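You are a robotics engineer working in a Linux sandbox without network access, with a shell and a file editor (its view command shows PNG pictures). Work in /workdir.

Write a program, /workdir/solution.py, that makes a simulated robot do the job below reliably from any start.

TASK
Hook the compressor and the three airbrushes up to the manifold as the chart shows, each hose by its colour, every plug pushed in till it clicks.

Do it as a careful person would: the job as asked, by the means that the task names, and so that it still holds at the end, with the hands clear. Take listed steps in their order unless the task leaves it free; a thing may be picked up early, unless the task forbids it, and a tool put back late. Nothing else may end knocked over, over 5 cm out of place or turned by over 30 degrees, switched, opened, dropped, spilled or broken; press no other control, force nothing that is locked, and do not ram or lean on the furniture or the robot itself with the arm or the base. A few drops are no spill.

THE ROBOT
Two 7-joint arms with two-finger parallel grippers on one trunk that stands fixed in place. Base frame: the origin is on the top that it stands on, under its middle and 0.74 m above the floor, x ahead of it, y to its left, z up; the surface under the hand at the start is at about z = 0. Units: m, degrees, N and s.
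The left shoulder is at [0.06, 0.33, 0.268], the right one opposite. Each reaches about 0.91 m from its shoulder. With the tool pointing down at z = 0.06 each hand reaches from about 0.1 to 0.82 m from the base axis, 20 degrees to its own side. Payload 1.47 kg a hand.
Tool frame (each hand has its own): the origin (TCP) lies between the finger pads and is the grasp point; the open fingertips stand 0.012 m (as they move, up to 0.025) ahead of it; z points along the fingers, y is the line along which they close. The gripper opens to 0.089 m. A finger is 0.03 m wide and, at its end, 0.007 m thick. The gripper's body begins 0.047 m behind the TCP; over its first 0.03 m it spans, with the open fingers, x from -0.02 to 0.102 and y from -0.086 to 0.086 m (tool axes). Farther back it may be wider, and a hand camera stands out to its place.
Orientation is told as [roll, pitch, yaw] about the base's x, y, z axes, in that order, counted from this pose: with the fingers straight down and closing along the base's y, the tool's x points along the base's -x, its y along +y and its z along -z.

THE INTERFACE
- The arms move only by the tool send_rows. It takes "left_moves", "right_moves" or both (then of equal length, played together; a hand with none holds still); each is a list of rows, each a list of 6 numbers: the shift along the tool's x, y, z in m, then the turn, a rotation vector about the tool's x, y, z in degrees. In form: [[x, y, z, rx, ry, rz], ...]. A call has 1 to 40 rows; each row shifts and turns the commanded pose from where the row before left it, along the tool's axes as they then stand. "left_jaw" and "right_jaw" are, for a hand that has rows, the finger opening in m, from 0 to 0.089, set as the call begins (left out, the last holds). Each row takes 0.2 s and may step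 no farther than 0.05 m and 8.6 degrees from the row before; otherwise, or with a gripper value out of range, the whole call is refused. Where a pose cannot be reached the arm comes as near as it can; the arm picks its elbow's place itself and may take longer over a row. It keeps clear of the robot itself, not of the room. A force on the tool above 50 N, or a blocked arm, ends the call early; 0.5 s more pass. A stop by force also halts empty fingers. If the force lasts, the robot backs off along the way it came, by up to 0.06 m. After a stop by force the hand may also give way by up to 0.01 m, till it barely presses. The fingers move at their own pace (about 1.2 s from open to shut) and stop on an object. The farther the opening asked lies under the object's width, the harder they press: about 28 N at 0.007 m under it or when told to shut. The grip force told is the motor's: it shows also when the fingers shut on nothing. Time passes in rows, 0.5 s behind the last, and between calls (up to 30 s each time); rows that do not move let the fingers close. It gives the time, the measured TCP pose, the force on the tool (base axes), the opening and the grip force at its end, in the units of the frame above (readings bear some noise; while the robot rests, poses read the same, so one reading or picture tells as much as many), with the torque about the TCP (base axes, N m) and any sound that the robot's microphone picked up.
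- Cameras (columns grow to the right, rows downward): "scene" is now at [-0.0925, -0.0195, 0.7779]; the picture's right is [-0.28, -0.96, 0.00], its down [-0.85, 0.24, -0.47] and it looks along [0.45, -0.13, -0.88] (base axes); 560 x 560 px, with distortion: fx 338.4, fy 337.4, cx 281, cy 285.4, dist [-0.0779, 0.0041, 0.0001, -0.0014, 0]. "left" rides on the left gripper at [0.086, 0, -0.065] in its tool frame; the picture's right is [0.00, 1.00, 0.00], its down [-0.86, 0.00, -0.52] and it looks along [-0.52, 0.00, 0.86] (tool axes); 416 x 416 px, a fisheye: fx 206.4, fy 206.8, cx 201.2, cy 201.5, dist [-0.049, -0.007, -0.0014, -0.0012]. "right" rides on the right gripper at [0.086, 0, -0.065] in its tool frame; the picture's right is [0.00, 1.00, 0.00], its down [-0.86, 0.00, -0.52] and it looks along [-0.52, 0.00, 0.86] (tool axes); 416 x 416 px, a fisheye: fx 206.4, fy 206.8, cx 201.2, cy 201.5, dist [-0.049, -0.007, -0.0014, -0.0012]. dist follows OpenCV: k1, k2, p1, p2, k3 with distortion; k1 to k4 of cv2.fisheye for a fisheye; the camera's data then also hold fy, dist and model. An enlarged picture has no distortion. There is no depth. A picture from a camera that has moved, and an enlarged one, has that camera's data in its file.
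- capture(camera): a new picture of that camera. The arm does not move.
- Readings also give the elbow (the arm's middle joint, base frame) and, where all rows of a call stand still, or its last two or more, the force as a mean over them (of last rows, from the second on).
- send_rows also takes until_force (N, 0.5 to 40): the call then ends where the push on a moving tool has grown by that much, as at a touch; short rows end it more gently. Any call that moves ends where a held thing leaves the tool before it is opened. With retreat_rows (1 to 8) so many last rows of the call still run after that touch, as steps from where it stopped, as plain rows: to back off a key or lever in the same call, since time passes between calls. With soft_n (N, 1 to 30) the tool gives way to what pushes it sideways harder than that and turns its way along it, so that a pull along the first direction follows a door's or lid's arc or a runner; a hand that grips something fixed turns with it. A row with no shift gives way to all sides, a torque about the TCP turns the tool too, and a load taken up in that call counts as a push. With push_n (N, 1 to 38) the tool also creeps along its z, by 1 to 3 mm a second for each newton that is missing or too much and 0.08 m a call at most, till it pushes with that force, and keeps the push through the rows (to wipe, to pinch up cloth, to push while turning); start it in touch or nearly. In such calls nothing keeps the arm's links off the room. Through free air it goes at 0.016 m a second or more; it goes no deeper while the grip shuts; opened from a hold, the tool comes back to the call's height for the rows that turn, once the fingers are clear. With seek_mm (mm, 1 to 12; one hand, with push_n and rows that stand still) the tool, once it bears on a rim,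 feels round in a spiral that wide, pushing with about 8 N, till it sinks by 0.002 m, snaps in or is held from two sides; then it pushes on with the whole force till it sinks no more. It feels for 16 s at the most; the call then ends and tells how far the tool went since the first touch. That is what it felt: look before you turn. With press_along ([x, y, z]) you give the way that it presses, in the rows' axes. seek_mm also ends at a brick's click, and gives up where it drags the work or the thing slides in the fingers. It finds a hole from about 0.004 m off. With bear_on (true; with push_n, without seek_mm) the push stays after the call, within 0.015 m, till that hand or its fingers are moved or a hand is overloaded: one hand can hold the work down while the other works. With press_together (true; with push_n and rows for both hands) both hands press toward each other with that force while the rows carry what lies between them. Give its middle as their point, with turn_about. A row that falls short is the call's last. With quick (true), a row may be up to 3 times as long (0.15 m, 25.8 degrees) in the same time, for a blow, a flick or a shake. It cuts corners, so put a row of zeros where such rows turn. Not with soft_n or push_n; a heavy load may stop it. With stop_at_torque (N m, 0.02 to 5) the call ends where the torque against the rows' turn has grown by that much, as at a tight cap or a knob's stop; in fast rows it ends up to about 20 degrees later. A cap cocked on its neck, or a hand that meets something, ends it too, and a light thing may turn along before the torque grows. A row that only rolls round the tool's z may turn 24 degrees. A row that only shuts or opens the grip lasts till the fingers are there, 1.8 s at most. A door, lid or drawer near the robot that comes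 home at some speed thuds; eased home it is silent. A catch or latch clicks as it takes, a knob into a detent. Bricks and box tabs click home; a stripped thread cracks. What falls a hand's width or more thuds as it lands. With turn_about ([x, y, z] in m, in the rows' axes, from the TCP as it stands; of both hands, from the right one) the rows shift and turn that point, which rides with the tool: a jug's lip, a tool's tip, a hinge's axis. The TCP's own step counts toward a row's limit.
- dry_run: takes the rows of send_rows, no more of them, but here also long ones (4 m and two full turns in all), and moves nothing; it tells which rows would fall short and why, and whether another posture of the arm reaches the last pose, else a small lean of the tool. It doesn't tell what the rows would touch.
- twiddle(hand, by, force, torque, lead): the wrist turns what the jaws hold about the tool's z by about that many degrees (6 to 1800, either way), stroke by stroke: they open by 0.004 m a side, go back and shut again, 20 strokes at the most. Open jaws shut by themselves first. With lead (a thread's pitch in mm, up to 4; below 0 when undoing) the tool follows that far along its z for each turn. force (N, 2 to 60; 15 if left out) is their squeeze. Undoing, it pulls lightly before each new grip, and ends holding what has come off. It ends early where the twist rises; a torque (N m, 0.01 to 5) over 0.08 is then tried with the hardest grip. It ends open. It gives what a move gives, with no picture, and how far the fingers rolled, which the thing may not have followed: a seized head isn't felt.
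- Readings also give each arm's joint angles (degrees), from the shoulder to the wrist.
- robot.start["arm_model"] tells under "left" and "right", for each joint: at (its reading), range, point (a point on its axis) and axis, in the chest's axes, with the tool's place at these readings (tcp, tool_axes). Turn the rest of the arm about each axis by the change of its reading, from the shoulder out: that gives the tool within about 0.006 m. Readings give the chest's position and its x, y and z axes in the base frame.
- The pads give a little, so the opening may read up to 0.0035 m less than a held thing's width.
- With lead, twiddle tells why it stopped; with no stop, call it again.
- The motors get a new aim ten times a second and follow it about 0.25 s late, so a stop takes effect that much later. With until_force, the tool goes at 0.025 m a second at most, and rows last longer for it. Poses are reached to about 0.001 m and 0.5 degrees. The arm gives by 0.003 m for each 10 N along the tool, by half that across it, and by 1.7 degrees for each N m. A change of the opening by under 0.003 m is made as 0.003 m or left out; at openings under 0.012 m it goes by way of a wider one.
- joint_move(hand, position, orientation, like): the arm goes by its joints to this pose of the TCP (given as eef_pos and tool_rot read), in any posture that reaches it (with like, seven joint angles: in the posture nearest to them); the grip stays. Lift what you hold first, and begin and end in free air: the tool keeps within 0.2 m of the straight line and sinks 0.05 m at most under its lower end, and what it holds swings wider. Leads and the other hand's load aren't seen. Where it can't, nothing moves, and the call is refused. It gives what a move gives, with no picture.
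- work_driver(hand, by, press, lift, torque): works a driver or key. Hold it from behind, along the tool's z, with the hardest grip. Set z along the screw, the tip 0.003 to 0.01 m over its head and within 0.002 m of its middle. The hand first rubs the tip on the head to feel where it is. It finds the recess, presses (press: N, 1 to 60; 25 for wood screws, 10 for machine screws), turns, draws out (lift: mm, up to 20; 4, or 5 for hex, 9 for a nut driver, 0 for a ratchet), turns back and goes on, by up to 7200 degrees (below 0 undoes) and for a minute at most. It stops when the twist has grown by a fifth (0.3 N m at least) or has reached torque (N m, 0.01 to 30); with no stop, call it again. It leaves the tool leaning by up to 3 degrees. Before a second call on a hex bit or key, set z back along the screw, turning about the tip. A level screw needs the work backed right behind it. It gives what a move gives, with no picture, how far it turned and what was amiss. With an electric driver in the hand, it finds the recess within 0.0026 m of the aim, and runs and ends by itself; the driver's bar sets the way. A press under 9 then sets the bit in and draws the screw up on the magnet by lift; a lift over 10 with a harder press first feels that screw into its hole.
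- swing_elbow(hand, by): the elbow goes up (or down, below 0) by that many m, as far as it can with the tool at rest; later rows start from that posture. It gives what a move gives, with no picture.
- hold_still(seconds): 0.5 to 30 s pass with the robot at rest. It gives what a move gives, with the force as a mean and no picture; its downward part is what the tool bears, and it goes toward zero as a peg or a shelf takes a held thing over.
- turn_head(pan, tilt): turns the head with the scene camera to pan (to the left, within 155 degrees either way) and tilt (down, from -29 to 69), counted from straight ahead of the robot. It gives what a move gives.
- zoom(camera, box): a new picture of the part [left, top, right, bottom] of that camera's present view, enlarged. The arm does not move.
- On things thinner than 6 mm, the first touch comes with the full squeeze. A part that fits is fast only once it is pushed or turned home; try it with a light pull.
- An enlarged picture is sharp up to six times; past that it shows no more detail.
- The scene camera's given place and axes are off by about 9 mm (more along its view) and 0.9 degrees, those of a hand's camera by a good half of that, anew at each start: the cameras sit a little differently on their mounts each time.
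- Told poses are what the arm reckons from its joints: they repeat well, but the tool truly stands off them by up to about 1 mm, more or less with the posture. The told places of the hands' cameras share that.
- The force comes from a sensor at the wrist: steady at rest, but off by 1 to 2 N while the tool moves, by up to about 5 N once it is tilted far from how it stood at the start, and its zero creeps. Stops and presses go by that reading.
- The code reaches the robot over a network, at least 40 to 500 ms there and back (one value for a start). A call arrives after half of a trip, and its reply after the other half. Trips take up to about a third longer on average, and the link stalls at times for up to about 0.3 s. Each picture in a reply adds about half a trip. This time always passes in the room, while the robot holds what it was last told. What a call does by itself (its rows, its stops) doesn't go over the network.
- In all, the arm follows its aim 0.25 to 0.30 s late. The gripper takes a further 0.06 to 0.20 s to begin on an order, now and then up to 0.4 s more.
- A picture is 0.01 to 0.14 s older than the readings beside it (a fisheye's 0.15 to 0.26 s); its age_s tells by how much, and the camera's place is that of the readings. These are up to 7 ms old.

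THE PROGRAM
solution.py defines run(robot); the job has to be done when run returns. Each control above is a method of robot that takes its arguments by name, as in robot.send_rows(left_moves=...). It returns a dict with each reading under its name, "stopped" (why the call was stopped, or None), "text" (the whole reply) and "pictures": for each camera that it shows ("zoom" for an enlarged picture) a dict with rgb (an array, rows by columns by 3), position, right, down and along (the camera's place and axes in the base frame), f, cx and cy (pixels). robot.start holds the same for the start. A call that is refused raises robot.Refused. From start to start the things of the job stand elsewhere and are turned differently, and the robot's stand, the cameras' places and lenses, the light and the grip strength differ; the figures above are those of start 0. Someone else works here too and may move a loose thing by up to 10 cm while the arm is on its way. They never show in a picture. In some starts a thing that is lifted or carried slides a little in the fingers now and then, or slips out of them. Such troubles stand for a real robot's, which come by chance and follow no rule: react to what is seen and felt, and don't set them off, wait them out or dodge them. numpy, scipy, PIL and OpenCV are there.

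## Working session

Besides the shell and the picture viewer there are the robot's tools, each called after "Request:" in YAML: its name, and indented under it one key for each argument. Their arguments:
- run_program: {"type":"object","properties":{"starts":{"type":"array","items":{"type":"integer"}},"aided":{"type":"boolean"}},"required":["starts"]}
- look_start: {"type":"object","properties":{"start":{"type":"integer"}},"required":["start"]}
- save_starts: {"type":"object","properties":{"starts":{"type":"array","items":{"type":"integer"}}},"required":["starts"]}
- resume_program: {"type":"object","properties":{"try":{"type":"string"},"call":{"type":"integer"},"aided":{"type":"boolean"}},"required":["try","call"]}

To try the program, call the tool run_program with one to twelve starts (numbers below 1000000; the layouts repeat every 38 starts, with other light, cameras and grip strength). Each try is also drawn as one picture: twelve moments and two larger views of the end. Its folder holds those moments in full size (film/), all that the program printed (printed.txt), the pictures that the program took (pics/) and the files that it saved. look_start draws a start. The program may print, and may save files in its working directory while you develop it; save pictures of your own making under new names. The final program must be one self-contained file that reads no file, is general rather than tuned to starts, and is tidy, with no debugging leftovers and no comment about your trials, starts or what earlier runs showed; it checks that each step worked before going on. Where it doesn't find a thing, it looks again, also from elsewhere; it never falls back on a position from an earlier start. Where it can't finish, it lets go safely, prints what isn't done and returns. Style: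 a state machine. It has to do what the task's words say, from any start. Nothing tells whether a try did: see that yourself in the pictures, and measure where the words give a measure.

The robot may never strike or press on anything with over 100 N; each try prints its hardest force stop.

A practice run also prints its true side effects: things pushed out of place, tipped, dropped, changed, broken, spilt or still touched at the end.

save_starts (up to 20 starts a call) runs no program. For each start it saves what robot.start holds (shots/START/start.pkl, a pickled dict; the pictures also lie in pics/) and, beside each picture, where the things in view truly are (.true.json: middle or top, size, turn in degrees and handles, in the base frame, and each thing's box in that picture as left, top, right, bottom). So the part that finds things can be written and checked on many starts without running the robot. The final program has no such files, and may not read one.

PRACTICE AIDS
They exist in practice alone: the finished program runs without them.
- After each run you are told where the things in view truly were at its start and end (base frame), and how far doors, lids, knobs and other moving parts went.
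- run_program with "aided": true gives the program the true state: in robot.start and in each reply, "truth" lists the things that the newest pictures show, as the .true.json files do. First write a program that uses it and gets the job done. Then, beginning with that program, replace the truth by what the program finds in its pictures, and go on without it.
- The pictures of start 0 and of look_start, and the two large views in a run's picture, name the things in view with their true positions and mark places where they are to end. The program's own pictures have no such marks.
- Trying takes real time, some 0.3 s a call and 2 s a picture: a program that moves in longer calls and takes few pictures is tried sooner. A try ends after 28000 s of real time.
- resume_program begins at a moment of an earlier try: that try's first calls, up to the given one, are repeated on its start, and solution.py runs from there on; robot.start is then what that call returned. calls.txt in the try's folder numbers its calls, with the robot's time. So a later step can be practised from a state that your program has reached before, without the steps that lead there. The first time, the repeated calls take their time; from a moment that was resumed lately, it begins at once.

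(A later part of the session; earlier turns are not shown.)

```bash
cd /workdir && ls -la . src dev && wc -l src/*.py && cat build.sh && cat src/a_geometry.py
```

```text
.:
total 128
drwxr-xr-x 11 agent agent  4096 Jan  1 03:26 .
drwxr-xr-x 22 root  root   4096 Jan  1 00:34 ..
drwxr-xr-x  2 agent agent  4096 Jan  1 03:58 __pycache__
-rwxr-xr-x  1 agent agent    98 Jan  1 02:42 build.sh
drwxr-xr-x  2 agent agent  4096 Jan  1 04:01 dev
drwxr-xr-x  3 agent agent  4096 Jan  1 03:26 old
drwxr-xr-x  2 agent agent  4096 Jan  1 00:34 pics
drwxr-xr-x 43 agent agent  4096 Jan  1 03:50 runs
drwxr-xr-x 22 agent agent  4096 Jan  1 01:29 shots
-rw-r--r--  1 agent agent 80046 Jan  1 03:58 solution.py
drwxr-xr-x  2 agent agent  4096 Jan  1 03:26 src
drwxr-xr-x  3 agent agent  4096 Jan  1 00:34 start0
drwxr-xr-x  2 agent agent  4096 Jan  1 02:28 v

dev:
total 208
drwxr-xr-x  2 agent agent 4096 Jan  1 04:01 .
drwxr-xr-x 11 agent agent 4096 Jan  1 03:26 ..
-rw-r--r--  1 agent agent 4470 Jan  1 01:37 base.py
-rw-r--r--  1 agent agent 6773 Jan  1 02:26 cal.pkl
-rw-r--r--  1 agent agent 5450 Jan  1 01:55 collect1.py
-rw-r--r--  1 agent agent 5913 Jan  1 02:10 collect2.py
-rw-r--r--  1 agent agent  826 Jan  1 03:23 data.py
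-rw-r--r--  1 agent agent 2356 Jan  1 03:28 debug.py
-rw-r--r--  1 agent agent  384 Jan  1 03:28 ed.py
-rw-r--r--  1 agent agent 2012 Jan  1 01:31 explore1.py
-rw-r--r--  1 agent agent 2096 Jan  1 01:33 explore2.py
-rw-r--r--  1 agent agent 2056 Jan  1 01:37 explore3.py
-rw-r--r--  1 agent agent 2754 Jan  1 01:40 explore4.py
-rw-r--r--  1 agent agent 2441 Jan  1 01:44 explore5.py
-rw-r--r--  1 agent agent 1201 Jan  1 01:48 explore6.py
-rw-r--r--  1 agent agent  978 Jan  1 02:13 explore7.py
-rw-r--r--  1 agent agent 4245 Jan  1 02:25 finger.pkl
-rw-r--r--  1 agent agent 2009 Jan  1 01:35 fit1.py
-rw-r--r--  1 agent agent 4837 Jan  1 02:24 fit_finger.py
-rw-r--r--  1 agent agent  687 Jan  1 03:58 handpics.py
-rw-r--r--  1 agent agent 1998 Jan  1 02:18 hold_search.py
-rw-r--r--  1 agent agent 1994 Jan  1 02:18 hold_search2.py
-rw-r--r--  1 agent agent 1235 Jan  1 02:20 hue_stats.py
-rw-r--r--  1 agent agent 1159 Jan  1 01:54 kin0.py
-rw-r--r--  1 agent agent  454 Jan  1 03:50 probe.py
-rw-r--r--  1 agent agent 1090 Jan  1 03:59 t_aim.py
-rw-r--r--  1 agent agent  532 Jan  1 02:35 t_chart0.py
-rw-r--r--  1 agent agent 2343 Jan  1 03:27 t_fetch.py
-rw-r--r--  1 agent agent 1612 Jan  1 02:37 t_find.py
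-rw-r--r--  1 agent agent 1155 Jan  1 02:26 t_fing.py
-rw-r--r--  1 agent agent  794 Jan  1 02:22 t_fing0.py
-rw-r--r--  1 agent agent  620 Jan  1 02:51 t_fix.py
-rw-r--r--  1 agent agent 1721 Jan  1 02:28 t_geo.py
-rw-r--r--  1 agent agent  694 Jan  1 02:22 t_holes.py
-rw-r--r--  1 agent agent 1558 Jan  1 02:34 t_label.py
-rw-r--r--  1 agent agent  930 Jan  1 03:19 t_lay.py
-rw-r--r--  1 agent agent  841 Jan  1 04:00 t_man.py
-rw-r--r--  1 agent agent  896 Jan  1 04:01 t_man2.py
-rw-r--r--  1 agent agent 1584 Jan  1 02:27 t_plug.py
-rw-r--r--  1 agent agent 1733 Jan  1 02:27 t_plug2.py
-rw-r--r--  1 agent agent  543 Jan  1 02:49 t_reach.py
-rw-r--r--  1 agent agent 1862 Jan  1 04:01 t_regrip.py
-rw-r--r--  1 agent agent  451 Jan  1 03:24 t_row.py
-rw-r--r--  1 agent agent  952 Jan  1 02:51 t_trace.py
-rw-r--r--  1 agent agent 1321 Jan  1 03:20 tops.py
-rw-r--r--  1 agent agent  693 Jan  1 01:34 util.py

src:
total 96
drwxr-xr-x  2 agent agent  4096 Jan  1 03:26 .
drwxr-xr-x 11 agent agent  4096 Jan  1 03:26 ..
-rw-r--r--  1 agent agent 11053 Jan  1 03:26 a_geometry.py
-rw-r--r--  1 agent agent  4678 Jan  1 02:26 b_colour.py
-rw-r--r--  1 agent agent  7500 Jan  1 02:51 c_fixtures.py
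-rw-r--r--  1 agent agent  8995 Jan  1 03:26 d_plugs.py
-rw-r--r--  1 agent agent 11328 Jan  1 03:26 e_robot.py
-rw-r--r--  1 agent agent  3841 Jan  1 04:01 f_bench.py
-rw-r--r--  1 agent agent  9959 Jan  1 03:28 g_fetch.py
-rw-r--r--  1 agent agent 20428 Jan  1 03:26 h_job.py
  269 src/a_geometry.py
   96 src/b_colour.py
  138 src/c_fixtures.py
  165 src/d_plugs.py
  246 src/e_robot.py
   80 src/f_bench.py
  175 src/g_fetch.py
  426 src/h_job.py
 1595 total
#!/bin/bash
cd /workdir; cat src/[a-z]_*.py "$@" > solution.py; python3 -m py_compile solution.py
"""Hooks a compressor and three airbrushes up to a manifold, as the chart on the bench shows."""
import collections
import contextlib
import copy
import functools
import itertools
import math

import cv2
import numpy as np
from scipy import ndimage
from scipy.optimize import least_squares
from scipy.spatial.transform import Rotation

HANDS = ("left", "right")
UP = np.array([0.0, 0.0, 1.0])
TOOL_DOWN = np.diag([-1.0, 1.0, -1.0])


# ---------------------------------------------------------------- geometry

def unit(v):
    v = np.asarray(v, float)
    return v / np.linalg.norm(v, axis=-1, keepdims=True)


def heading(yaw):
    angle = np.radians(yaw)
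    return np.stack([np.cos(angle), np.sin(angle), 0 * angle], -1)


def yaw_of(v):
    return math.degrees(math.atan2(v[1], v[0]))


def wrap(angle, middle=0.0):
    return (angle - middle + 180.0) % 360.0 - 180.0 + middle


def level_axes(yaw):
    """Rows: the heading, the way to its left, and up."""
    return np.array([heading(yaw), heading(yaw + 90), UP])


def turn(vector):
    """Matrix of a rotation vector given in radians."""
    return cv2.Rodrigues(np.asarray(vector, float))[0]


def tool_axes(roll=0.0, pitch=0.0, yaw=0.0):
    return Rotation.from_euler("xyz", [roll, pitch, yaw], degrees=True).as_matrix() @ TOOL_DOWN


def tool_angles(axes):
    return Rotation.from_matrix(axes @ TOOL_DOWN).as_euler("xyz", degrees=True)


class Pose(collections.namedtuple("Pose", "place yaw lean", defaults=[np.zeros(3)])):
    """A tool pose: the fingers point down at a yaw that counts whole turns, then lean by a rotation vector."""

    @property
    def axes(self):
        return turn(np.radians(self.lean)) @ tool_axes(yaw=self.yaw)

    def shifted(self, shift):
        return self._replace(place=self.place + shift)

    def at_height(self, z):
        return self.shifted((z - self.place[2]) * UP)

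    def drawn_back(self, by):
        return self.shifted(-by * self.axes[:, 2])

    def toward(self, other, share):
        return Pose(*(mine + share * (theirs - mine) for mine, theirs in zip(self, other)))


class View:
    """A picture with the camera that took it."""

    def __init__(self, picture):
        self.rgb = picture.get("rgb")
        self.place = np.array(picture["position"], float)
        u, _, vt = np.linalg.svd(np.array([picture["right"], picture["down"], picture["along"]], float).T)
        self.axes = u @ vt
        self.focal = np.array([picture["f"], picture.get("fy", picture["f"])], float)
        self.centre = np.array([picture["cx"], picture["cy"]], float)
        self.model = picture.get("model")
        self.dist = np.array(picture.get("dist", ()), float)

    def paint(self):
        return paint_of(self.rgb)

    def moved(self, rotation, shift):
        """The same picture, with the camera carried by x -> rotation x + shift."""
        other = copy.copy(self)
        other.place = rotation @ self.place + shift
        other.axes = rotation @ self.axes
        return other

    def project(self, points):
        c = (np.asarray(points, float) - self.place) @ self.axes
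        if self.model == "fisheye":
            r = np.hypot(c[..., 0], c[..., 1]) + 1e-12
            t = np.arctan2(r, c[..., 2])
            gain = t * np.polyval(np.r_[self.dist[::-1], 1.0], t * t) / r
            return c[..., :2] * gain[..., None] * self.focal + self.centre
        x, y = (c[..., i] / np.maximum(c[..., 2], 1e-4) for i in (0, 1))
        if self.dist.size:
            k1, k2, p1, p2, k3 = self.dist
            r2 = np.minimum(x * x + y * y, 3.0)
            gain = 1 + r2 * (k1 + r2 * (k2 + r2 * k3))
            x, y = (x * gain + 2 * p1 * x * y + p2 * (r2 + 2 * x * x),
                    y * gain + p1 * (r2 + 2 * y * y) + 2 * p2 * x * y)
        return np.stack([x, y], -1) * self.focal + self.centre

    def rays(self, pixels):
        pixels = np.asarray(pixels, float)
        flat = ((pixels - self.centre) / self.focal).reshape(-1, 1, 2)
        if self.model == "fisheye":
            flat = cv2.fisheye.undistortPoints(flat, np.eye(3), self.dist)
        elif self.dist.size:
            flat = cv2.undistortPoints(flat, np.eye(3), self.dist)
        rays = unit(np.c_[flat.reshape(-1, 2), np.ones(len(flat))]) @ self.axes.T
        return rays.reshape(pixels.shape[:-1] + (3,))

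    def at_height(self, pixels, z):
        rays = self.rays(pixels)
        return self.place + rays * ((z - self.place[2]) / rays[..., 2])[..., None]

    def shows(self, points, layers):
        """The paint at these points; nought where the picture doesn't reach."""
        return sample(self.paint[..., layers], self.project(points))

    def covers(self, points):
        pixels = self.project(points)
        return np.all((pixels > 1) & (pixels < len(self.rgb) - 2), -1)

    def scale(self, points):
        """Pixels to the metre at these points."""
        depth = (np.asarray(points) - self.place) @ self.axes[:, 2]
        return self.focal[0] / np.where(depth > 1e-3, depth, np.inf)


class Chain:
    """Kinematics of one arm."""

    def __init__(self, model, chest):
        self.zero = np.radians(model["at"])
        self.limits = np.array(model["range"], float)
        self.points = np.array(model["point"]) + chest
        self.axes = unit(model["axis"])
        self.tcp = np.array(model["tcp"]) + chest
        self.tool = np.array(model["tool_axes"]).T
        self.side = np.sign(self.points[0, 1])
        self.shoulder = self.points[1]
        self.foot = np.array([np.r_[self.shoulder[:2], z, 0.06] for z in np.arange(0.0, self.shoulder[2], 0.04)])

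    def frames(self, joints):
        """Point and axis of each joint, and the tool's place and axes."""
        rotation, shift = np.eye(3), np.zeros(3)
        points, axes = np.empty((7, 3)), np.empty((7, 3))
        for i, angle in enumerate(np.radians(joints) - self.zero):
            points[i] = rotation @ self.points[i] + shift
            axes[i] = rotation @ self.axes[i]
            rotation = rotation @ turn(self.axes[i] * angle)
            shift = points[i] - rotation @ self.points[i]
        return points, axes, rotation @ self.tcp + shift, rotation @ self.tool

    def solve(self, place, axes, seed, held):
        """Joint angles near the seed that reach the pose while one joint is held, or None."""
        joints = np.array(seed, float)
        free = [i for i in range(7) if i != held]
        for _ in range(25):
            points, spins, tcp, tool = self.frames(joints)
            error = np.r_[place - tcp, 0.2 * cv2.Rodrigues(axes @ tool.T)[0].ravel()]
            if np.linalg.norm(error) < 5e-4:
                return joints
            jacobian = np.c_[np.cross(spins, tcp - points), 0.2 * spins].T[:, free]
            step = np.degrees(jacobian.T @ np.linalg.solve(jacobian @ jacobian.T + 1e-4 * np.eye(6), error))
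            joints[free] += step * min(1.0, 25.0 / max(np.abs(step).max(), 1e-9))
        return None

    def postures(self, place, yaw, axes):
        """Postures that reach a pose, from the one with the elbow on top outward, each with its swing.

        The last joint counts the whole turn that the yaw tells, so it may lie beyond its range.
        """
        bearing = yaw_of(place - 0.25 * axes[:, 2] - self.shoulder)
        seed = [-self.side * bearing, 10.0, 0.0, 125.0, 0.0, 45.0, -180.0 + self.side * (yaw - bearing)]
        first = self.solve(place, axes, seed, 2)
        if first is None:
            return []
        found = [(0.0, first)]
        for way in (-1, 1):
            joints = first
            for swing in range(10, 70, 10):
                joints = self.solve(place, axes, joints + np.eye(7)[6] * 10 * way, 6)
                if joints is None:
                    break
                found.append((swing, joints))
        return found

    def slack(self, joints):
        """Degrees left to the nearest joint limit."""
        return float(np.minimum(joints - self.limits[:, 0], self.limits[:, 1] - joints).min())

    def balls(self, joints):
        """Spheres (x, y, z, radius) that hold the arm from its shoulder to its flange."""
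        points, axes, tcp, tool = self.frames(joints)
        shoulder, elbow, wrist, flange = points[1], points[3], points[4], points[6]
        balls = []
        for share, bulge in ((0.0, 0.075), (0.3, 0.07), (0.6, 0.02), (0.85, 0.0)):
            middle = shoulder + share * (points[2] - shoulder)
            balls += [np.r_[middle + sign * bulge * axes[1], 0.055] for sign in (-1, 1)]
        for share, bulge in ((0.0, 0.085), (0.2, 0.08), (0.4, 0.04), (0.6, 0.0), (0.8, 0.02), (1.0, 0.03)):
            middle = elbow + share * (wrist - elbow)
            spin = axes[3] if share < 0.5 else axes[5]
            balls += [np.r_[middle + sign * bulge * spin, 0.055] for sign in (-1, 1)]
        balls += [np.r_[flange - back * tool[:, 2], 0.05] for back in (0.0, 0.05, 0.1)]
        return np.array(balls)


def tip_reach(opening):
    """How far the fingertips stand ahead of the TCP."""
    return math.sqrt(0.055 ** 2 - (opening / 2 - 0.009) ** 2) - 0.030


def gripper_balls(place, axes, opening):
    """Spheres (x, y, z, radius) that hold the gripper and its camera."""
    half, tip = opening / 2, tip_reach(opening)
    finger = [(x, half + 0.0035, tip - back, 0.0035) for x in (-0.0115, 0.0, 0.0115) for back in (0.0035, 0.015)]
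    finger += [(x, half + out, tip - back, radius) for x in (-0.009, 0.009)
               for out, back, radius in ((0.007, 0.027, 0.007), (0.007, 0.038, 0.007),
                                         (0.016, 0.05, 0.009), (0.026, 0.061, 0.009))]
    finger += [(0.0, 0.036, -0.062, 0.02), (0.0, 0.02, -0.1, 0.036)]
    body = [(0.0, 0.0, -0.067, 0.022), (0.0, 0.0, -0.14, 0.042),
            (0.086, 0.0, -0.068, 0.022), (0.073, 0.0, -0.1, 0.018), (0.055, 0.0, -0.135, 0.018)]
    balls = np.array(finger + [(x, -y, z, r) for x, y, z, r in finger] + body)
    return np.c_[balls[:, :3] @ axes.T + place, balls[:, 3]]


class Box:
    """An upright box, given by its spans in a frame that is turned about the vertical."""

    def __init__(self, origin, yaw, along, across, height):
        self.origin = np.array([origin[0], origin[1], 0.0])
        self.axes = level_axes(yaw).T
        self.low, self.high = np.array([along, across, height], float).T

    def distances(self, points):
        """How far the points lie outside; below nought for those within."""
        local = (points - self.origin) @ self.axes
        out = np.maximum(self.low - local, local - self.high)
        return np.linalg.norm(np.maximum(out, 0), axis=-1) + np.minimum(out.max(-1), 0)


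def distances_to(boxes, points):
    return np.min([box.distances(points) for box in boxes], 0)


def least_gap(boxes, balls):
    return float((distances_to(boxes, balls[:, :3]) - balls[:, 3]).min())


def gap_between(balls, others):
    apart = np.linalg.norm(balls[:, None, :3] - others[None, :, :3], axis=2)
    return float((apart - balls[:, None, 3] - others[None, :, 3]).min())
```

```bash
cd /workdir && cat src/e_robot.py src/f_bench.py
```

```text
# ---------------------------------------------------------------- the robot

ARM_STIFFNESS = 1550.0
LOOK_RISE = 0.09
TRUNK = Box((0, 0), 0, (-0.1, 0.06), (-0.04, 0.04), (0, 0.9))
PARKS = {"left": Pose(np.array([0.29, 0.35, 0.31]), 80.0), "right": Pose(np.array([0.33, -0.52, 0.29]), -90.0)}


class Setback(Exception):
    """A step didn't work out."""


class Refusal(Setback):
    """The robot didn't take an order."""


class Rig:
    """The robot with its newest readings, what it has heard and the boxes that it keeps clear of."""

    def __init__(self, robot):
        self.robot = robot
        self.readings = dict(robot.start)
        self.heard = []
        self.boxes = [TRUNK, Box((0, 0), 0, (-1, 2), (0.53, 2), (0, 2))]
        self.scene = View(robot.start["pictures"]["scene"])
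        self.correction = (np.eye(3), np.zeros(3))
        self.arms = {hand: Arm(self, hand) for hand in HANDS}

    def call(self, control, **arguments):
        try:
            reply = getattr(self.robot, control)(**arguments)
        except self.robot.Refused as refusal:
            raise Refusal(f"{control} was refused: {refusal}") from None
        self.readings.update(reply)
        sounds = " ".join(line for line in reply["text"].splitlines() if line.startswith("heard"))
        self.heard += [sound for sound in ("snap", "pop") if sound in sounds]
        return reply

    def zoom(self, camera, view, point, reach):
        """An enlarged picture of what lies within reach of a point."""
        size = len(view.rgb)
        half = int(np.clip(reach * view.scale(point), size / 12, size / 2))
        column, row = np.clip(view.project(point), half, size - half).astype(int).tolist()
        box = [column - half, row - half, column + half, row + half]
        return View(self.call("zoom", camera=camera, box=box)["pictures"]["zoom"])

    def face(self, pan, tilt):
        """Turns the head; the scene camera's correction turns with it."""
        self.call("turn_head", pan=pan, tilt=tilt)
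        before, self.scene = self.scene, View(self.call("capture", camera="scene")["pictures"]["scene"])
        carry = self.scene.axes @ before.axes.T
        rotation, shift = self.correction
        offset = carry @ (rotation @ before.place + shift - before.place)
        rotation = carry @ rotation @ carry.T
        self.correction = rotation, self.scene.place + offset - rotation @ self.scene.place

    def look(self, point, reach):
        return self.zoom("scene", self.scene.moved(*self.correction), np.array(point), reach).moved(*self.correction)

    def overview(self):
        return View(self.call("capture", camera="scene")["pictures"]["scene"]).moved(*self.correction)


class Arm:
    """One arm with its gripper and camera."""

    def __init__(self, rig, hand):
        self.rig, self.hand = rig, hand
        self.chain = Chain(rig.readings["arm_model"][hand], np.array(rig.readings["chest position"]))
        self.camera = View(rig.readings["pictures"][hand])
        self.camera.place, self.camera.axes = CAMERA_PLACE, CAMERA_AXES
        self.shut = False
        self.correction = (np.eye(3), np.zeros(3))

    def reading(self, name):
        return np.array(self.rig.readings[f"{self.hand}_{name}"], float)

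    @property
    def other(self):
        return next(arm for arm in self.rig.arms.values() if arm is not self)

    @property
    def joints(self):
        return self.reading("joint angles")

    @property
    def opening(self):
        return float(self.reading("width"))

    @property
    def holds(self):
        return self.shut and self.opening > 0.002

    @property
    def pose(self):
        place, axes = self.reading("eef_pos"), tool_axes(*self.reading("tool_rot"))
        lean = np.cross(-UP, axes[:, 2])
        lean *= math.acos(np.clip(-axes[2, 2], -1, 1)) / max(np.linalg.norm(lean), 1e-9)
        about = self.chain.side * (self.joints[6] + 180 - self.joints[0] - self.joints[2])
        return Pose(place, wrap(yaw_of(turn(-lean) @ -axes[:, 0]), about), np.degrees(lean))

    def natural_yaw(self, yaw):
        """The same heading, counted so that this arm's last joint can get there."""
        return wrap(yaw, self.chain.side * 135)

    # Planning

    def balls(self):
        pose = self.pose
        return np.r_[self.chain.foot, self.chain.balls(self.joints), gripper_balls(pose.place, pose.axes, self.opening)]

    def room(self, balls, others):
        return min(least_gap(self.rig.boxes, balls), gap_between(balls, others))

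    def posture(self, pose, near=None):
        """The easiest joint angles that reach a pose and the room that they leave, or None."""
        others = self.other.balls()
        hand_room = self.room(gripper_balls(pose.place, pose.axes, FINGER_OPENING), np.r_[others, self.chain.foot])
        choices = []
        for swing, joints in self.chain.postures(pose.place, pose.yaw, pose.axes) if hand_room > 0 else []:
            slack, room = self.chain.slack(joints), self.room(self.chain.balls(joints), others)
            if slack > 4 and room > 0:
                cost = swing + 4 * max(0, 20 - slack) + 1500 * max(0, 0.05 - room)
                cost += 0 if near is None else 0.5 * np.abs(joints - near)[:6].max()
                choices.append((cost, joints, min(room, hand_room)))
        return min(choices, key=lambda choice: choice[0])[1:] if choices else None

    def reaches(self, grasp):
        """Whether the hand can come down to a pose along its fingers."""
        return all(self.posture(grasp.drawn_back(by)) for by in (0.0, LOOK_RISE))

    def plan(self, poses):
        """Short hops along the straight lines through these poses, each with its posture; or None."""
        start, joints, hops = self.pose, self.joints, []
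        for goal in poses:
            count = max(np.linalg.norm(goal.place - start.place) / 0.17, abs(goal.yaw - start.yaw) / 50,
                        np.linalg.norm(goal.lean - start.lean) / 25)
            for share in np.linspace(0, 1, math.ceil(count) + 1)[1:] if count > 0.02 else []:
                pose = start.toward(goal, share)
                found = self.posture(pose, joints)
                if found is None or not self.passes(joints, found[0]):
                    return None
                joints = found[0]
                hops.append((pose, joints))
            start = goal
        return hops

    def passes(self, start, end):
        """Whether the arm keeps clear between two postures, or at least gets no closer than it was."""
        others = self.other.balls()
        rooms = [self.room(np.r_[self.chain.balls(joints), gripper_balls(*self.chain.frames(joints)[2:], FINGER_OPENING)],
                           others) for joints in np.linspace(start, end, 6)[:-1]]
        return min(rooms) >= min(rooms[0] - 0.002, 0)

    # Moving

    def travel(self, goal):
        """Goes to a pose through free air: straight if it can, else by way of the open middle of the bench."""
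        start = self.pose
        top = max(start.place[2], goal.place[2])
        routes = [[goal], [start.at_height(top), goal.at_height(top), goal]]
        for rise, ahead in itertools.product((0.0, 0.08), (0.3, 0.25, 0.36)):
            bends = [end._replace(place=np.array([ahead, end.place[1], top + rise])) for end in (start, goal)]
            routes += [[bends[0].toward(bends[1], 0.5), goal], bends + [goal]]
        for hops in map(self.plan, routes):
            if hops is not None:
                with contextlib.suppress(Refusal):
                    for pose, joints in hops:
                        self.act("joint_move", hand=self.hand, position=pose.place.tolist(),
                                 orientation=tool_angles(pose.axes).tolist(), like=joints.tolist())
                    return
        raise Setback(f"the {self.hand} arm finds no way")

    def act(self, control, **arguments):
        stopped = self.rig.call(control, **arguments)["stopped"]
        if stopped:
            raise Setback(f"the {self.hand} arm was stopped: {stopped}")

    def rows_to(self, goal, step):
        start = self.pose
        twist = Rotation.from_matrix(start.axes.T @ goal.axes).as_rotvec()
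        count = math.ceil(max(np.linalg.norm(goal.place - start.place) / step, np.linalg.norm(twist) / 0.1, 1))
        return [np.r_[(start.axes @ turn(twist * i / count)).T @ (goal.place - start.place), np.degrees(twist)] / count
                for i in range(count)]

    def moves(self, rows):
        return {f"{self.hand}_moves": np.array(rows, float).tolist()}

    def glide(self, goal, step=0.02):
        """Goes straight to a pose near by."""
        self.act("send_rows", **self.moves(self.rows_to(goal, step)))

    def feel(self, goal, force):
        """Goes slowly toward a pose; tells whether it got there without a touch."""
        return not self.rig.call("send_rows", until_force=force, **self.moves(self.rows_to(goal, 0.005)))["stopped"]

    def nudge(self, shift):
        """Shifts the commanded pose, whatever holds the tool back, and gives the force on it at rest."""
        count = math.ceil(np.linalg.norm(shift) / 0.004) or 1
        self.act("send_rows", **self.moves([np.r_[self.pose.axes.T @ shift / count, 0, 0, 0]] * count + [np.zeros(6)]))
        return self.reading("force")

    def jaw(self, opening):
        self.shut = opening == 0
        self.act("send_rows", **self.moves([np.zeros(6)]), **{f"{self.hand}_jaw": opening})

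    def withdraw(self):
        """Lets go and draws the hand up and a little back."""
        if self.holds:
            self.jaw(FINGER_OPENING)
        self.glide(self.pose.drawn_back(0.03).shifted([-0.004, 0, 0]))
        self.glide(self.pose.shifted([-0.01, 0, max(0.02, 0.13 - self.pose.place[2])]))
        if self.shut or abs(self.opening - FINGER_OPENING) > 0.003:
            self.jaw(FINGER_OPENING)

    def park(self):
        if np.linalg.norm(self.pose.place - PARKS[self.hand].place) > 0.01:
            self.travel(PARKS[self.hand])

    # Looking

    def look(self, point, reach):
        """An enlarged picture around a point. The view also holds the tool's place and axes at that time."""
        pose = self.pose
        view = self.rig.zoom(self.hand, self.camera.moved(*self.correction).moved(pose.axes, pose.place), point, reach)
        turned = Rotation.from_matrix(view.axes @ CAMERA_AXES.T).as_matrix()
        place = view.place - turned @ CAMERA_PLACE
        view = view.moved(turned.T, -turned.T @ place).moved(*self.correction).moved(turned, place)
        view.tool = place, turned
        return view

    def viewpoint(self, point, distance, yaw, pitch):
        """The pose from which the camera sees a point just past the fingertips."""
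        pose = Pose(np.zeros(3), yaw, pitch * heading(yaw + 90))
        return pose.shifted(point - pose.axes @ (CAMERA_PLACE + distance * unit([-0.45, 0, 0.89])))

    def calibrate(self):
        """Finds how the camera truly sits from where it sees the fingers; tells whether they were seen well."""
        self.correction = (np.eye(3), np.zeros(3))
        pose = self.pose
        view = self.look(pose.place + 0.008 * pose.axes[:, 2], 0.032)
        place, axes = view.tool
        *self.correction, share = fit_fingers(view.moved(axes.T, -axes.T @ place), self.opening)
        return share > 0.7


# ---------------------------------------------------------------- the bench

EMPTY, STARTED, SEATED = range(3)
TRIES_IN_TURN = 5


class Socket:
    """A socket, the colour of the hose that belongs in it, the hand that serves it and the stage when it is due."""

    def __init__(self, name, mouth, yaw, colour, hand, stage):
        self.name, self.mouth, self.yaw, self.colour, self.hand, self.stage = name, mouth, yaw, colour, hand, stage
        self.state = EMPTY
        self.tries = 0
        self.plug_awkward = False

    @property
    def turn(self):
        """A socket that gives trouble lets others go first."""
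        return self.stage + self.tries // TRIES_IN_TURN

    @property
    def way(self):
        return heading(self.yaw)

    def box(self):
        front, across = 0.0 if self.state == EMPTY else -0.035, np.array([-0.011, 0.011])
        return Box(self.mouth, self.yaw, (front, 0.03), across, self.mouth[2] + across)

    def shows_plug(self, view):
        sleeve = self.mouth + grid(np.linspace(-0.029, -0.017, 5), span(0.004, 0.002), [0.0]) @ level_axes(self.yaw)
        return view.shows(sleeve, self.colour).mean() > 0.5


class Bench:
    """The sockets and what stands around them.

    The manifold's inlet is due first, since its plug lies where the other hoses will hang. A hose that has its
    left plug in pushes its right one out into the open, so the airbrushes come last.
    """

    def __init__(self, ports, brushes, port_colours, handle_colours, chart_edge):
        self.yaw = yaw_of(ports[0] - brushes[-1]) - 90
        self.manifold, self.holder, self.chart_edge = ports.mean(0), brushes.mean(0), chart_edge
        self.outlet = None
        self.fixed = [Socket("manifold IN", ports[0], self.yaw, BLACK, "right", 0)]
        self.fixed += [Socket(f"port {i}", ports[i], self.yaw, port_colours[i - 1], "left", 1) for i in (3, 2, 1)]
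        self.fixed += [Socket(f"{NAMES[colour]} airbrush", mouth, self.yaw, colour, "right", 2)
                       for mouth, colour in zip(brushes, handle_colours)]

    @property
    def sockets(self):
        return self.fixed + [self.outlet] * (self.outlet is not None)

    def mate(self, socket):
        return next(other for other in self.sockets if other.colour == socket.colour and other is not socket)

    def margin(self, points):
        """How far these points lie within the left and right edges of the bench's top."""
        across = (points - self.holder) @ heading(self.yaw + 90)
        return np.minimum(across + 0.42, 0.86 - across)

    def boxes(self, without=()):
        left = (self.chart_edge - self.manifold) @ heading(self.yaw + 90)
        boxes = [TRUNK,
                 Box(self.manifold, self.yaw, (0.024, 0.06), (-0.122, 0.122), (0, 0.073)),
                 Box(self.manifold, self.yaw, (0.046, 0.06), (-0.122, 0.122), (0, 0.104)),
                 Box(self.manifold, self.yaw, (0.025, 0.07), (-0.155, 0.155), (0, 0.01)),
                 Box(self.manifold, self.yaw, (0.105, 0.3), (left - 0.42, left), (0, 0.2)),
                 Box(self.manifold, self.yaw, (0.145, 0.3), (left - 0.42, left), (0, 0.38)),
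                 Box(self.holder, self.yaw, (0.022, 0.086), (-0.12, 0.12), (0, 0.195)),
                 Box(self.holder, self.yaw, (0.022, 0.065), (-0.145, 0.145), (0, 0.015)),
                 Box(self.holder, self.yaw, (0.34, 2), (-2, 2), (0, 2)),
                 Box(self.holder, self.yaw, (-2, 2), (0.94, 2), (0, 2))]
        if self.outlet:
            boxes.append(Box(self.outlet.mouth, self.outlet.yaw, (0.125, 0.18), (-0.03, 0.03), (0, 0.125)))
            if "compressor" not in without:
                boxes.append(Box(self.outlet.mouth, self.outlet.yaw, (0.022, 0.19), (-0.06, 0.06), (0, 0.105)))
        return boxes + [socket.box() for socket in self.sockets if socket not in without]
```

```bash
cd /workdir && cat src/g_fetch.py
```

```text
# ---------------------------------------------------------------- taking things off the bench

PAD_HALF, PAD_THICKNESS, TIP_CLEARANCE, GRASP_BEHIND = 0.0145, 0.007, 0.001, 0.011
CLUTTER_LIMIT = 0.09
STIFF_LENGTH, SEATED_LENGTH = 0.12, 0.036

Part = collections.namedtuple("Part", "radius opening widths leans")
PLUG = Part(PLUG_HEIGHT, 0.025, (0.0135, 0.0163), [(0, 0), (0, 18), (0, -18), (15, 0), (-15, 0), (0, 32), (0, -32),
                                                   (12, 25), (12, -25), (-12, 25), (-12, -25)])
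HOSE = Part(0.003, 0.017, (0.002, 0.008), [(0, 0), (0, 15), (0, -15), (0, 28), (0, -28)])


class Grasp(collections.namedtuple("Grasp", "arm part place yaw lean", defaults=[(0, 0)])):
    """A way to pinch a plug or a hose that lies on the bench: where, at which yaw, and with which roll and pitch."""

    @property
    def pose(self):
        """The tool's pose, with the fingers' lowest corner just clear of the bench."""
        pose = Pose(np.zeros(3), self.yaw, np.r_[self.lean, 0] @ level_axes(self.yaw))
        along, across, down = pose.axes.T
        height = (TIP_CLEARANCE + PAD_HALF * abs(along[2]) + (self.part.opening / 2 + PAD_THICKNESS) * abs(across[2])
                  - tip_reach(self.part.opening) * down[2])
        pinch = -PAD_HALF * np.clip(2 * along[2], -0.8, 0.8) * along
        pinch += (self.part.radius - height - pinch[2]) / down[2] * down
        return pose.shifted(self.place - pinch).at_height(height)

    def reachable(self):
        return self.arm.reaches(self.pose)

    def cluttered(self, view):
        """Whether hoses or plugs lie in the room that the fingers need on either side."""
        beside = np.arange(self.part.radius + 0.004, self.part.opening / 2 + PAD_THICKNESS + 0.0025, 0.001)
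        sides = np.array([grid(span(PAD_HALF + 0.003, 0.001), side * beside) for side in (-1, 1)])
        spots = self.place * [1, 1, 0] + HOSE_HEIGHT * UP + sides @ level_axes(self.yaw)[:2]
        return view.shows(spots, slice(LIGHT)).max(2).mean(1).max() > CLUTTER_LIMIT


def plug_grasp(arm, plug):
    """The grasp from which a plug can be pushed into a socket."""
    return Grasp(arm, PLUG, plug.place - GRASP_BEHIND * heading(plug.yaw), arm.natural_yaw(plug.yaw))


def trailed(nodes, lead):
    """Where a chain's nodes come to lie when its first one is led along each of many paths."""
    links = np.linalg.norm(np.diff(nodes, axis=0), axis=1)
    chains = np.repeat(nodes[:, None], lead.shape[1], 1)
    for chains[0] in lead:
        for i, link in enumerate(links):
            chains[i + 1] = chains[i] + link * unit(chains[i + 1] - chains[i])
    return chains


Move = collections.namedtuple("Move", "cost grasp length start lay")


class Fetch:
    """Plans how to bring a plug that can't be taken as it lies to an open spot."""

    def __init__(self, rig, bench, socket, top, plug, mate_plug):
        self.rig, self.bench, self.socket, self.top, self.plug = rig, bench, socket, top, plug
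        self.mate = bench.mate(socket)
        self.taker = rig.arms[socket.hand]
        self.chance = np.random.default_rng(socket.tries)
        self.points, self.yaws = self.trace(mate_plug)

    def trace(self, mate_plug):
        """Points along the hose from the wanted plug on, and the heading toward that plug at each."""
        colour = self.socket.colour
        if self.plug:
            points, yaws = trace_hose(self.top, colour, self.plug.place, self.plug.yaw + 180)
            return points, yaws + 180
        if self.mate.state != EMPTY:
            start, yaw = self.as_seen(self.seat), self.mate.yaw + 180
        elif mate_plug:
            start, yaw = mate_plug.place, mate_plug.yaw + 180
        else:
            middle = self.bench.manifold - 0.2 * heading(self.bench.yaw)
            start, yaw, _ = find_hose(self.top, colour, middle, 90 * self.taker.chain.side, 0.18)
        points, yaws = trace_hose(self.top, colour, start, yaw)
        return points[::-1], yaws[::-1]

    @property
    def seat(self):
        return self.mate.mouth - SEATED_LENGTH * self.mate.way

    def as_seen(self, point):
        """Where a raised point seems to lie on the bench."""
        return self.rig.scene.at_height(self.rig.scene.project(point), HOSE_HEIGHT)

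    def whim(self, shape=None):
        """Noise for the costs that grows with each try, so that a move which didn't help isn't made again and again."""
        return self.chance.normal(0, 0.015 * min(self.socket.tries, 4), shape)

    def grasps(self):
        """The free spots on the plug and the hose with the ways to hold them, the easiest first."""
        spots = [(i, HOSE, self.points[i], self.yaws[i - 2:i + 3].mean()) for i in range(7, len(self.points) - 3, 2)]
        if self.plug:
            spots += [(1, PLUG, self.plug.place - GRASP_BEHIND * heading(self.plug.yaw), self.plug.yaw)]
        options = []
        for i, part, place, yaw in spots:
            if not Grasp(None, part, place, yaw).cluttered(self.top):
                cost = 0.6 * i * HOSE_STEP + self.whim()
                for arm, flip, lean in itertools.product(self.rig.arms.values(), (0, 180), part.leans):
                    grasp, side = Grasp(arm, part, place, arm.natural_yaw(yaw + flip), lean), arm.chain.side
                    strain = 0.002 * math.hypot(*lean) + 0.0003 * abs(grasp.yaw - 90 * side) + max(0, -side * place[1])
                    options.append((cost + strain + 0.3 * self.whim(), i, grasp))
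        return sorted(options, key=lambda option: option[0])

    def best(self):
        moves, used = [], []
        for cost, i, grasp in self.grasps()[:400]:
            if len(moves) < 3 and all(abs(i - other) > 4 for other in used) and grasp.reachable():
                move = self.move_for(i, grasp)
                if move:
                    used.append(i)
                    moves.append(move._replace(cost=move.cost + cost))
        return min(moves, key=lambda move: move.cost, default=None)

    def anchor_for(self, i, places):
        """For each place of the held point: the point from which the hose will run to it, and the cost of its slack.

        A hose springs back from a tight bend or a hump, and it mustn't be pulled taut against its socket.
        """
        if self.mate.state == EMPTY:
            slack = np.linalg.norm(self.points[i] - self.points[-1]) - np.linalg.norm(places - self.points[-1], axis=1)
            return self.points[-1], 0.8 * np.maximum(slack - 0.08, 0)
        seat, out = self.seat * [1, 1, 0], -self.mate.way
        to_seat = np.linalg.norm(self.points[i:] - self.as_seen(self.seat), axis=1)
        length = (to_seat.argmin() * HOSE_STEP + to_seat.min() - np.linalg.norm(self.as_seen(self.seat) - seat))
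        apart = np.linalg.norm(places - seat, axis=1)
        leg = (length ** 2 - apart ** 2) / (2 * np.maximum(length - (places - seat) @ out, 1e-6))
        knees = seat + leg[:, None] * out
        bend = np.degrees(np.arccos(unit(places - knees) @ out))
        taut = (apart > 0.9 * length) | (leg < 0.06)
        return knees, np.where(taut, np.inf, 0.004 * np.maximum(bend - 100, 0))

    def move_for(self, i, grasp):
        """The best move from a grasp at the hose's point i, or None."""
        length, yaw = i * HOSE_STEP, wrap(grasp.yaw, self.yaws[i])
        yaw = yaw if abs(yaw - self.yaws[i]) < 90 else yaw + 180
        places = grasp.place * [1, 1, 0] + grid(span(0.3, 0.015), span(0.3, 0.015), [0.0])
        anchors, costs = self.anchor_for(i, places)
        turns = wrap(np.degrees(np.arctan2(*(places - anchors)[:, 1::-1].T)) - yaw)
        starts = places + min(length / 2, 0.05) * heading(yaw + turns)
        stiff = min(length, STIFF_LENGTH)
        shares = np.linspace(0, 1, 16)[:, None]
        hands = grasp.place + shares[..., None] * (starts - grasp.place)
        lead = np.r_[hands, places[None]] + stiff * heading(yaw + np.r_[shares, [[1]]] * turns)
        marks = np.linspace(length - stiff, 0, math.ceil((length - stiff) / STIFF_LENGTH) + 1)
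        chains = np.r_[places[None], trailed(self.points[np.round(marks / HOSE_STEP).astype(int)], lead)] * [1, 1, 0]
        plugs, ways = chains[-1], unit(chains[-1] - chains[-2])
        pushed = np.maximum(((plugs - self.points[0]) * ways).sum(1), 0)
        costs = (costs + self.awkwardness(plugs, ways) + 0.4 * np.linalg.norm(places - grasp.place, axis=1)
                 + 0.0007 * np.abs(turns) + 2 * (length > STIFF_LENGTH) * pushed + 0.5 * self.whim(len(places)))
        usable = (np.isfinite(costs) & (np.abs(turns) < 100) & (np.linalg.norm(plugs - self.points[0], axis=1) > 0.04)
                  & (distances_to(self.rig.boxes, places + 0.05 * UP) > 0.04) & (self.bench.margin(plugs) > 0.06))
        for j in np.flatnonzero(usable)[np.argsort(costs[usable])][:40]:
            lay = grasp._replace(place=places[j], yaw=grasp.yaw + turns[j])
            start = lay._replace(place=starts[j]).pose.shifted(0.06 * UP)
            if lay.reachable() and grasp.arm.posture(start):
                self.predicted = plugs[j], yaw_of(ways[j])
                return Move(costs[j], grasp, length, start, lay.pose)
        return None

    def awkwardness(self, plugs, ways):
        """How hard it would be to take a plug that lay at each of these places, pointing that way."""
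        room = np.min([self.top.free_room(plugs + by * ways, self.socket.colour) for by in (-0.03, -0.01, 0.02)], 0)
        from_fixtures = np.minimum(*(distances_to(self.rig.boxes, plugs + z * UP) for z in (PORT_HEIGHT, BRUSH_HEIGHT)))
        from_shoulder = np.linalg.norm((plugs - self.taker.chain.shoulder)[:, :2], axis=1)
        lacking = (1.5 * np.maximum(0.05 - room, 0) + 1.5 * np.maximum(0.08 - from_fixtures, 0)
                   + np.maximum(0.27 - from_shoulder, 0) + np.maximum(from_shoulder - 0.65, 0)
                   + np.maximum(0.17 - plugs[:, 0], 0))
        return 4 * lacking + 0.1 * np.linalg.norm(plugs - self.socket.mouth, axis=1)
```

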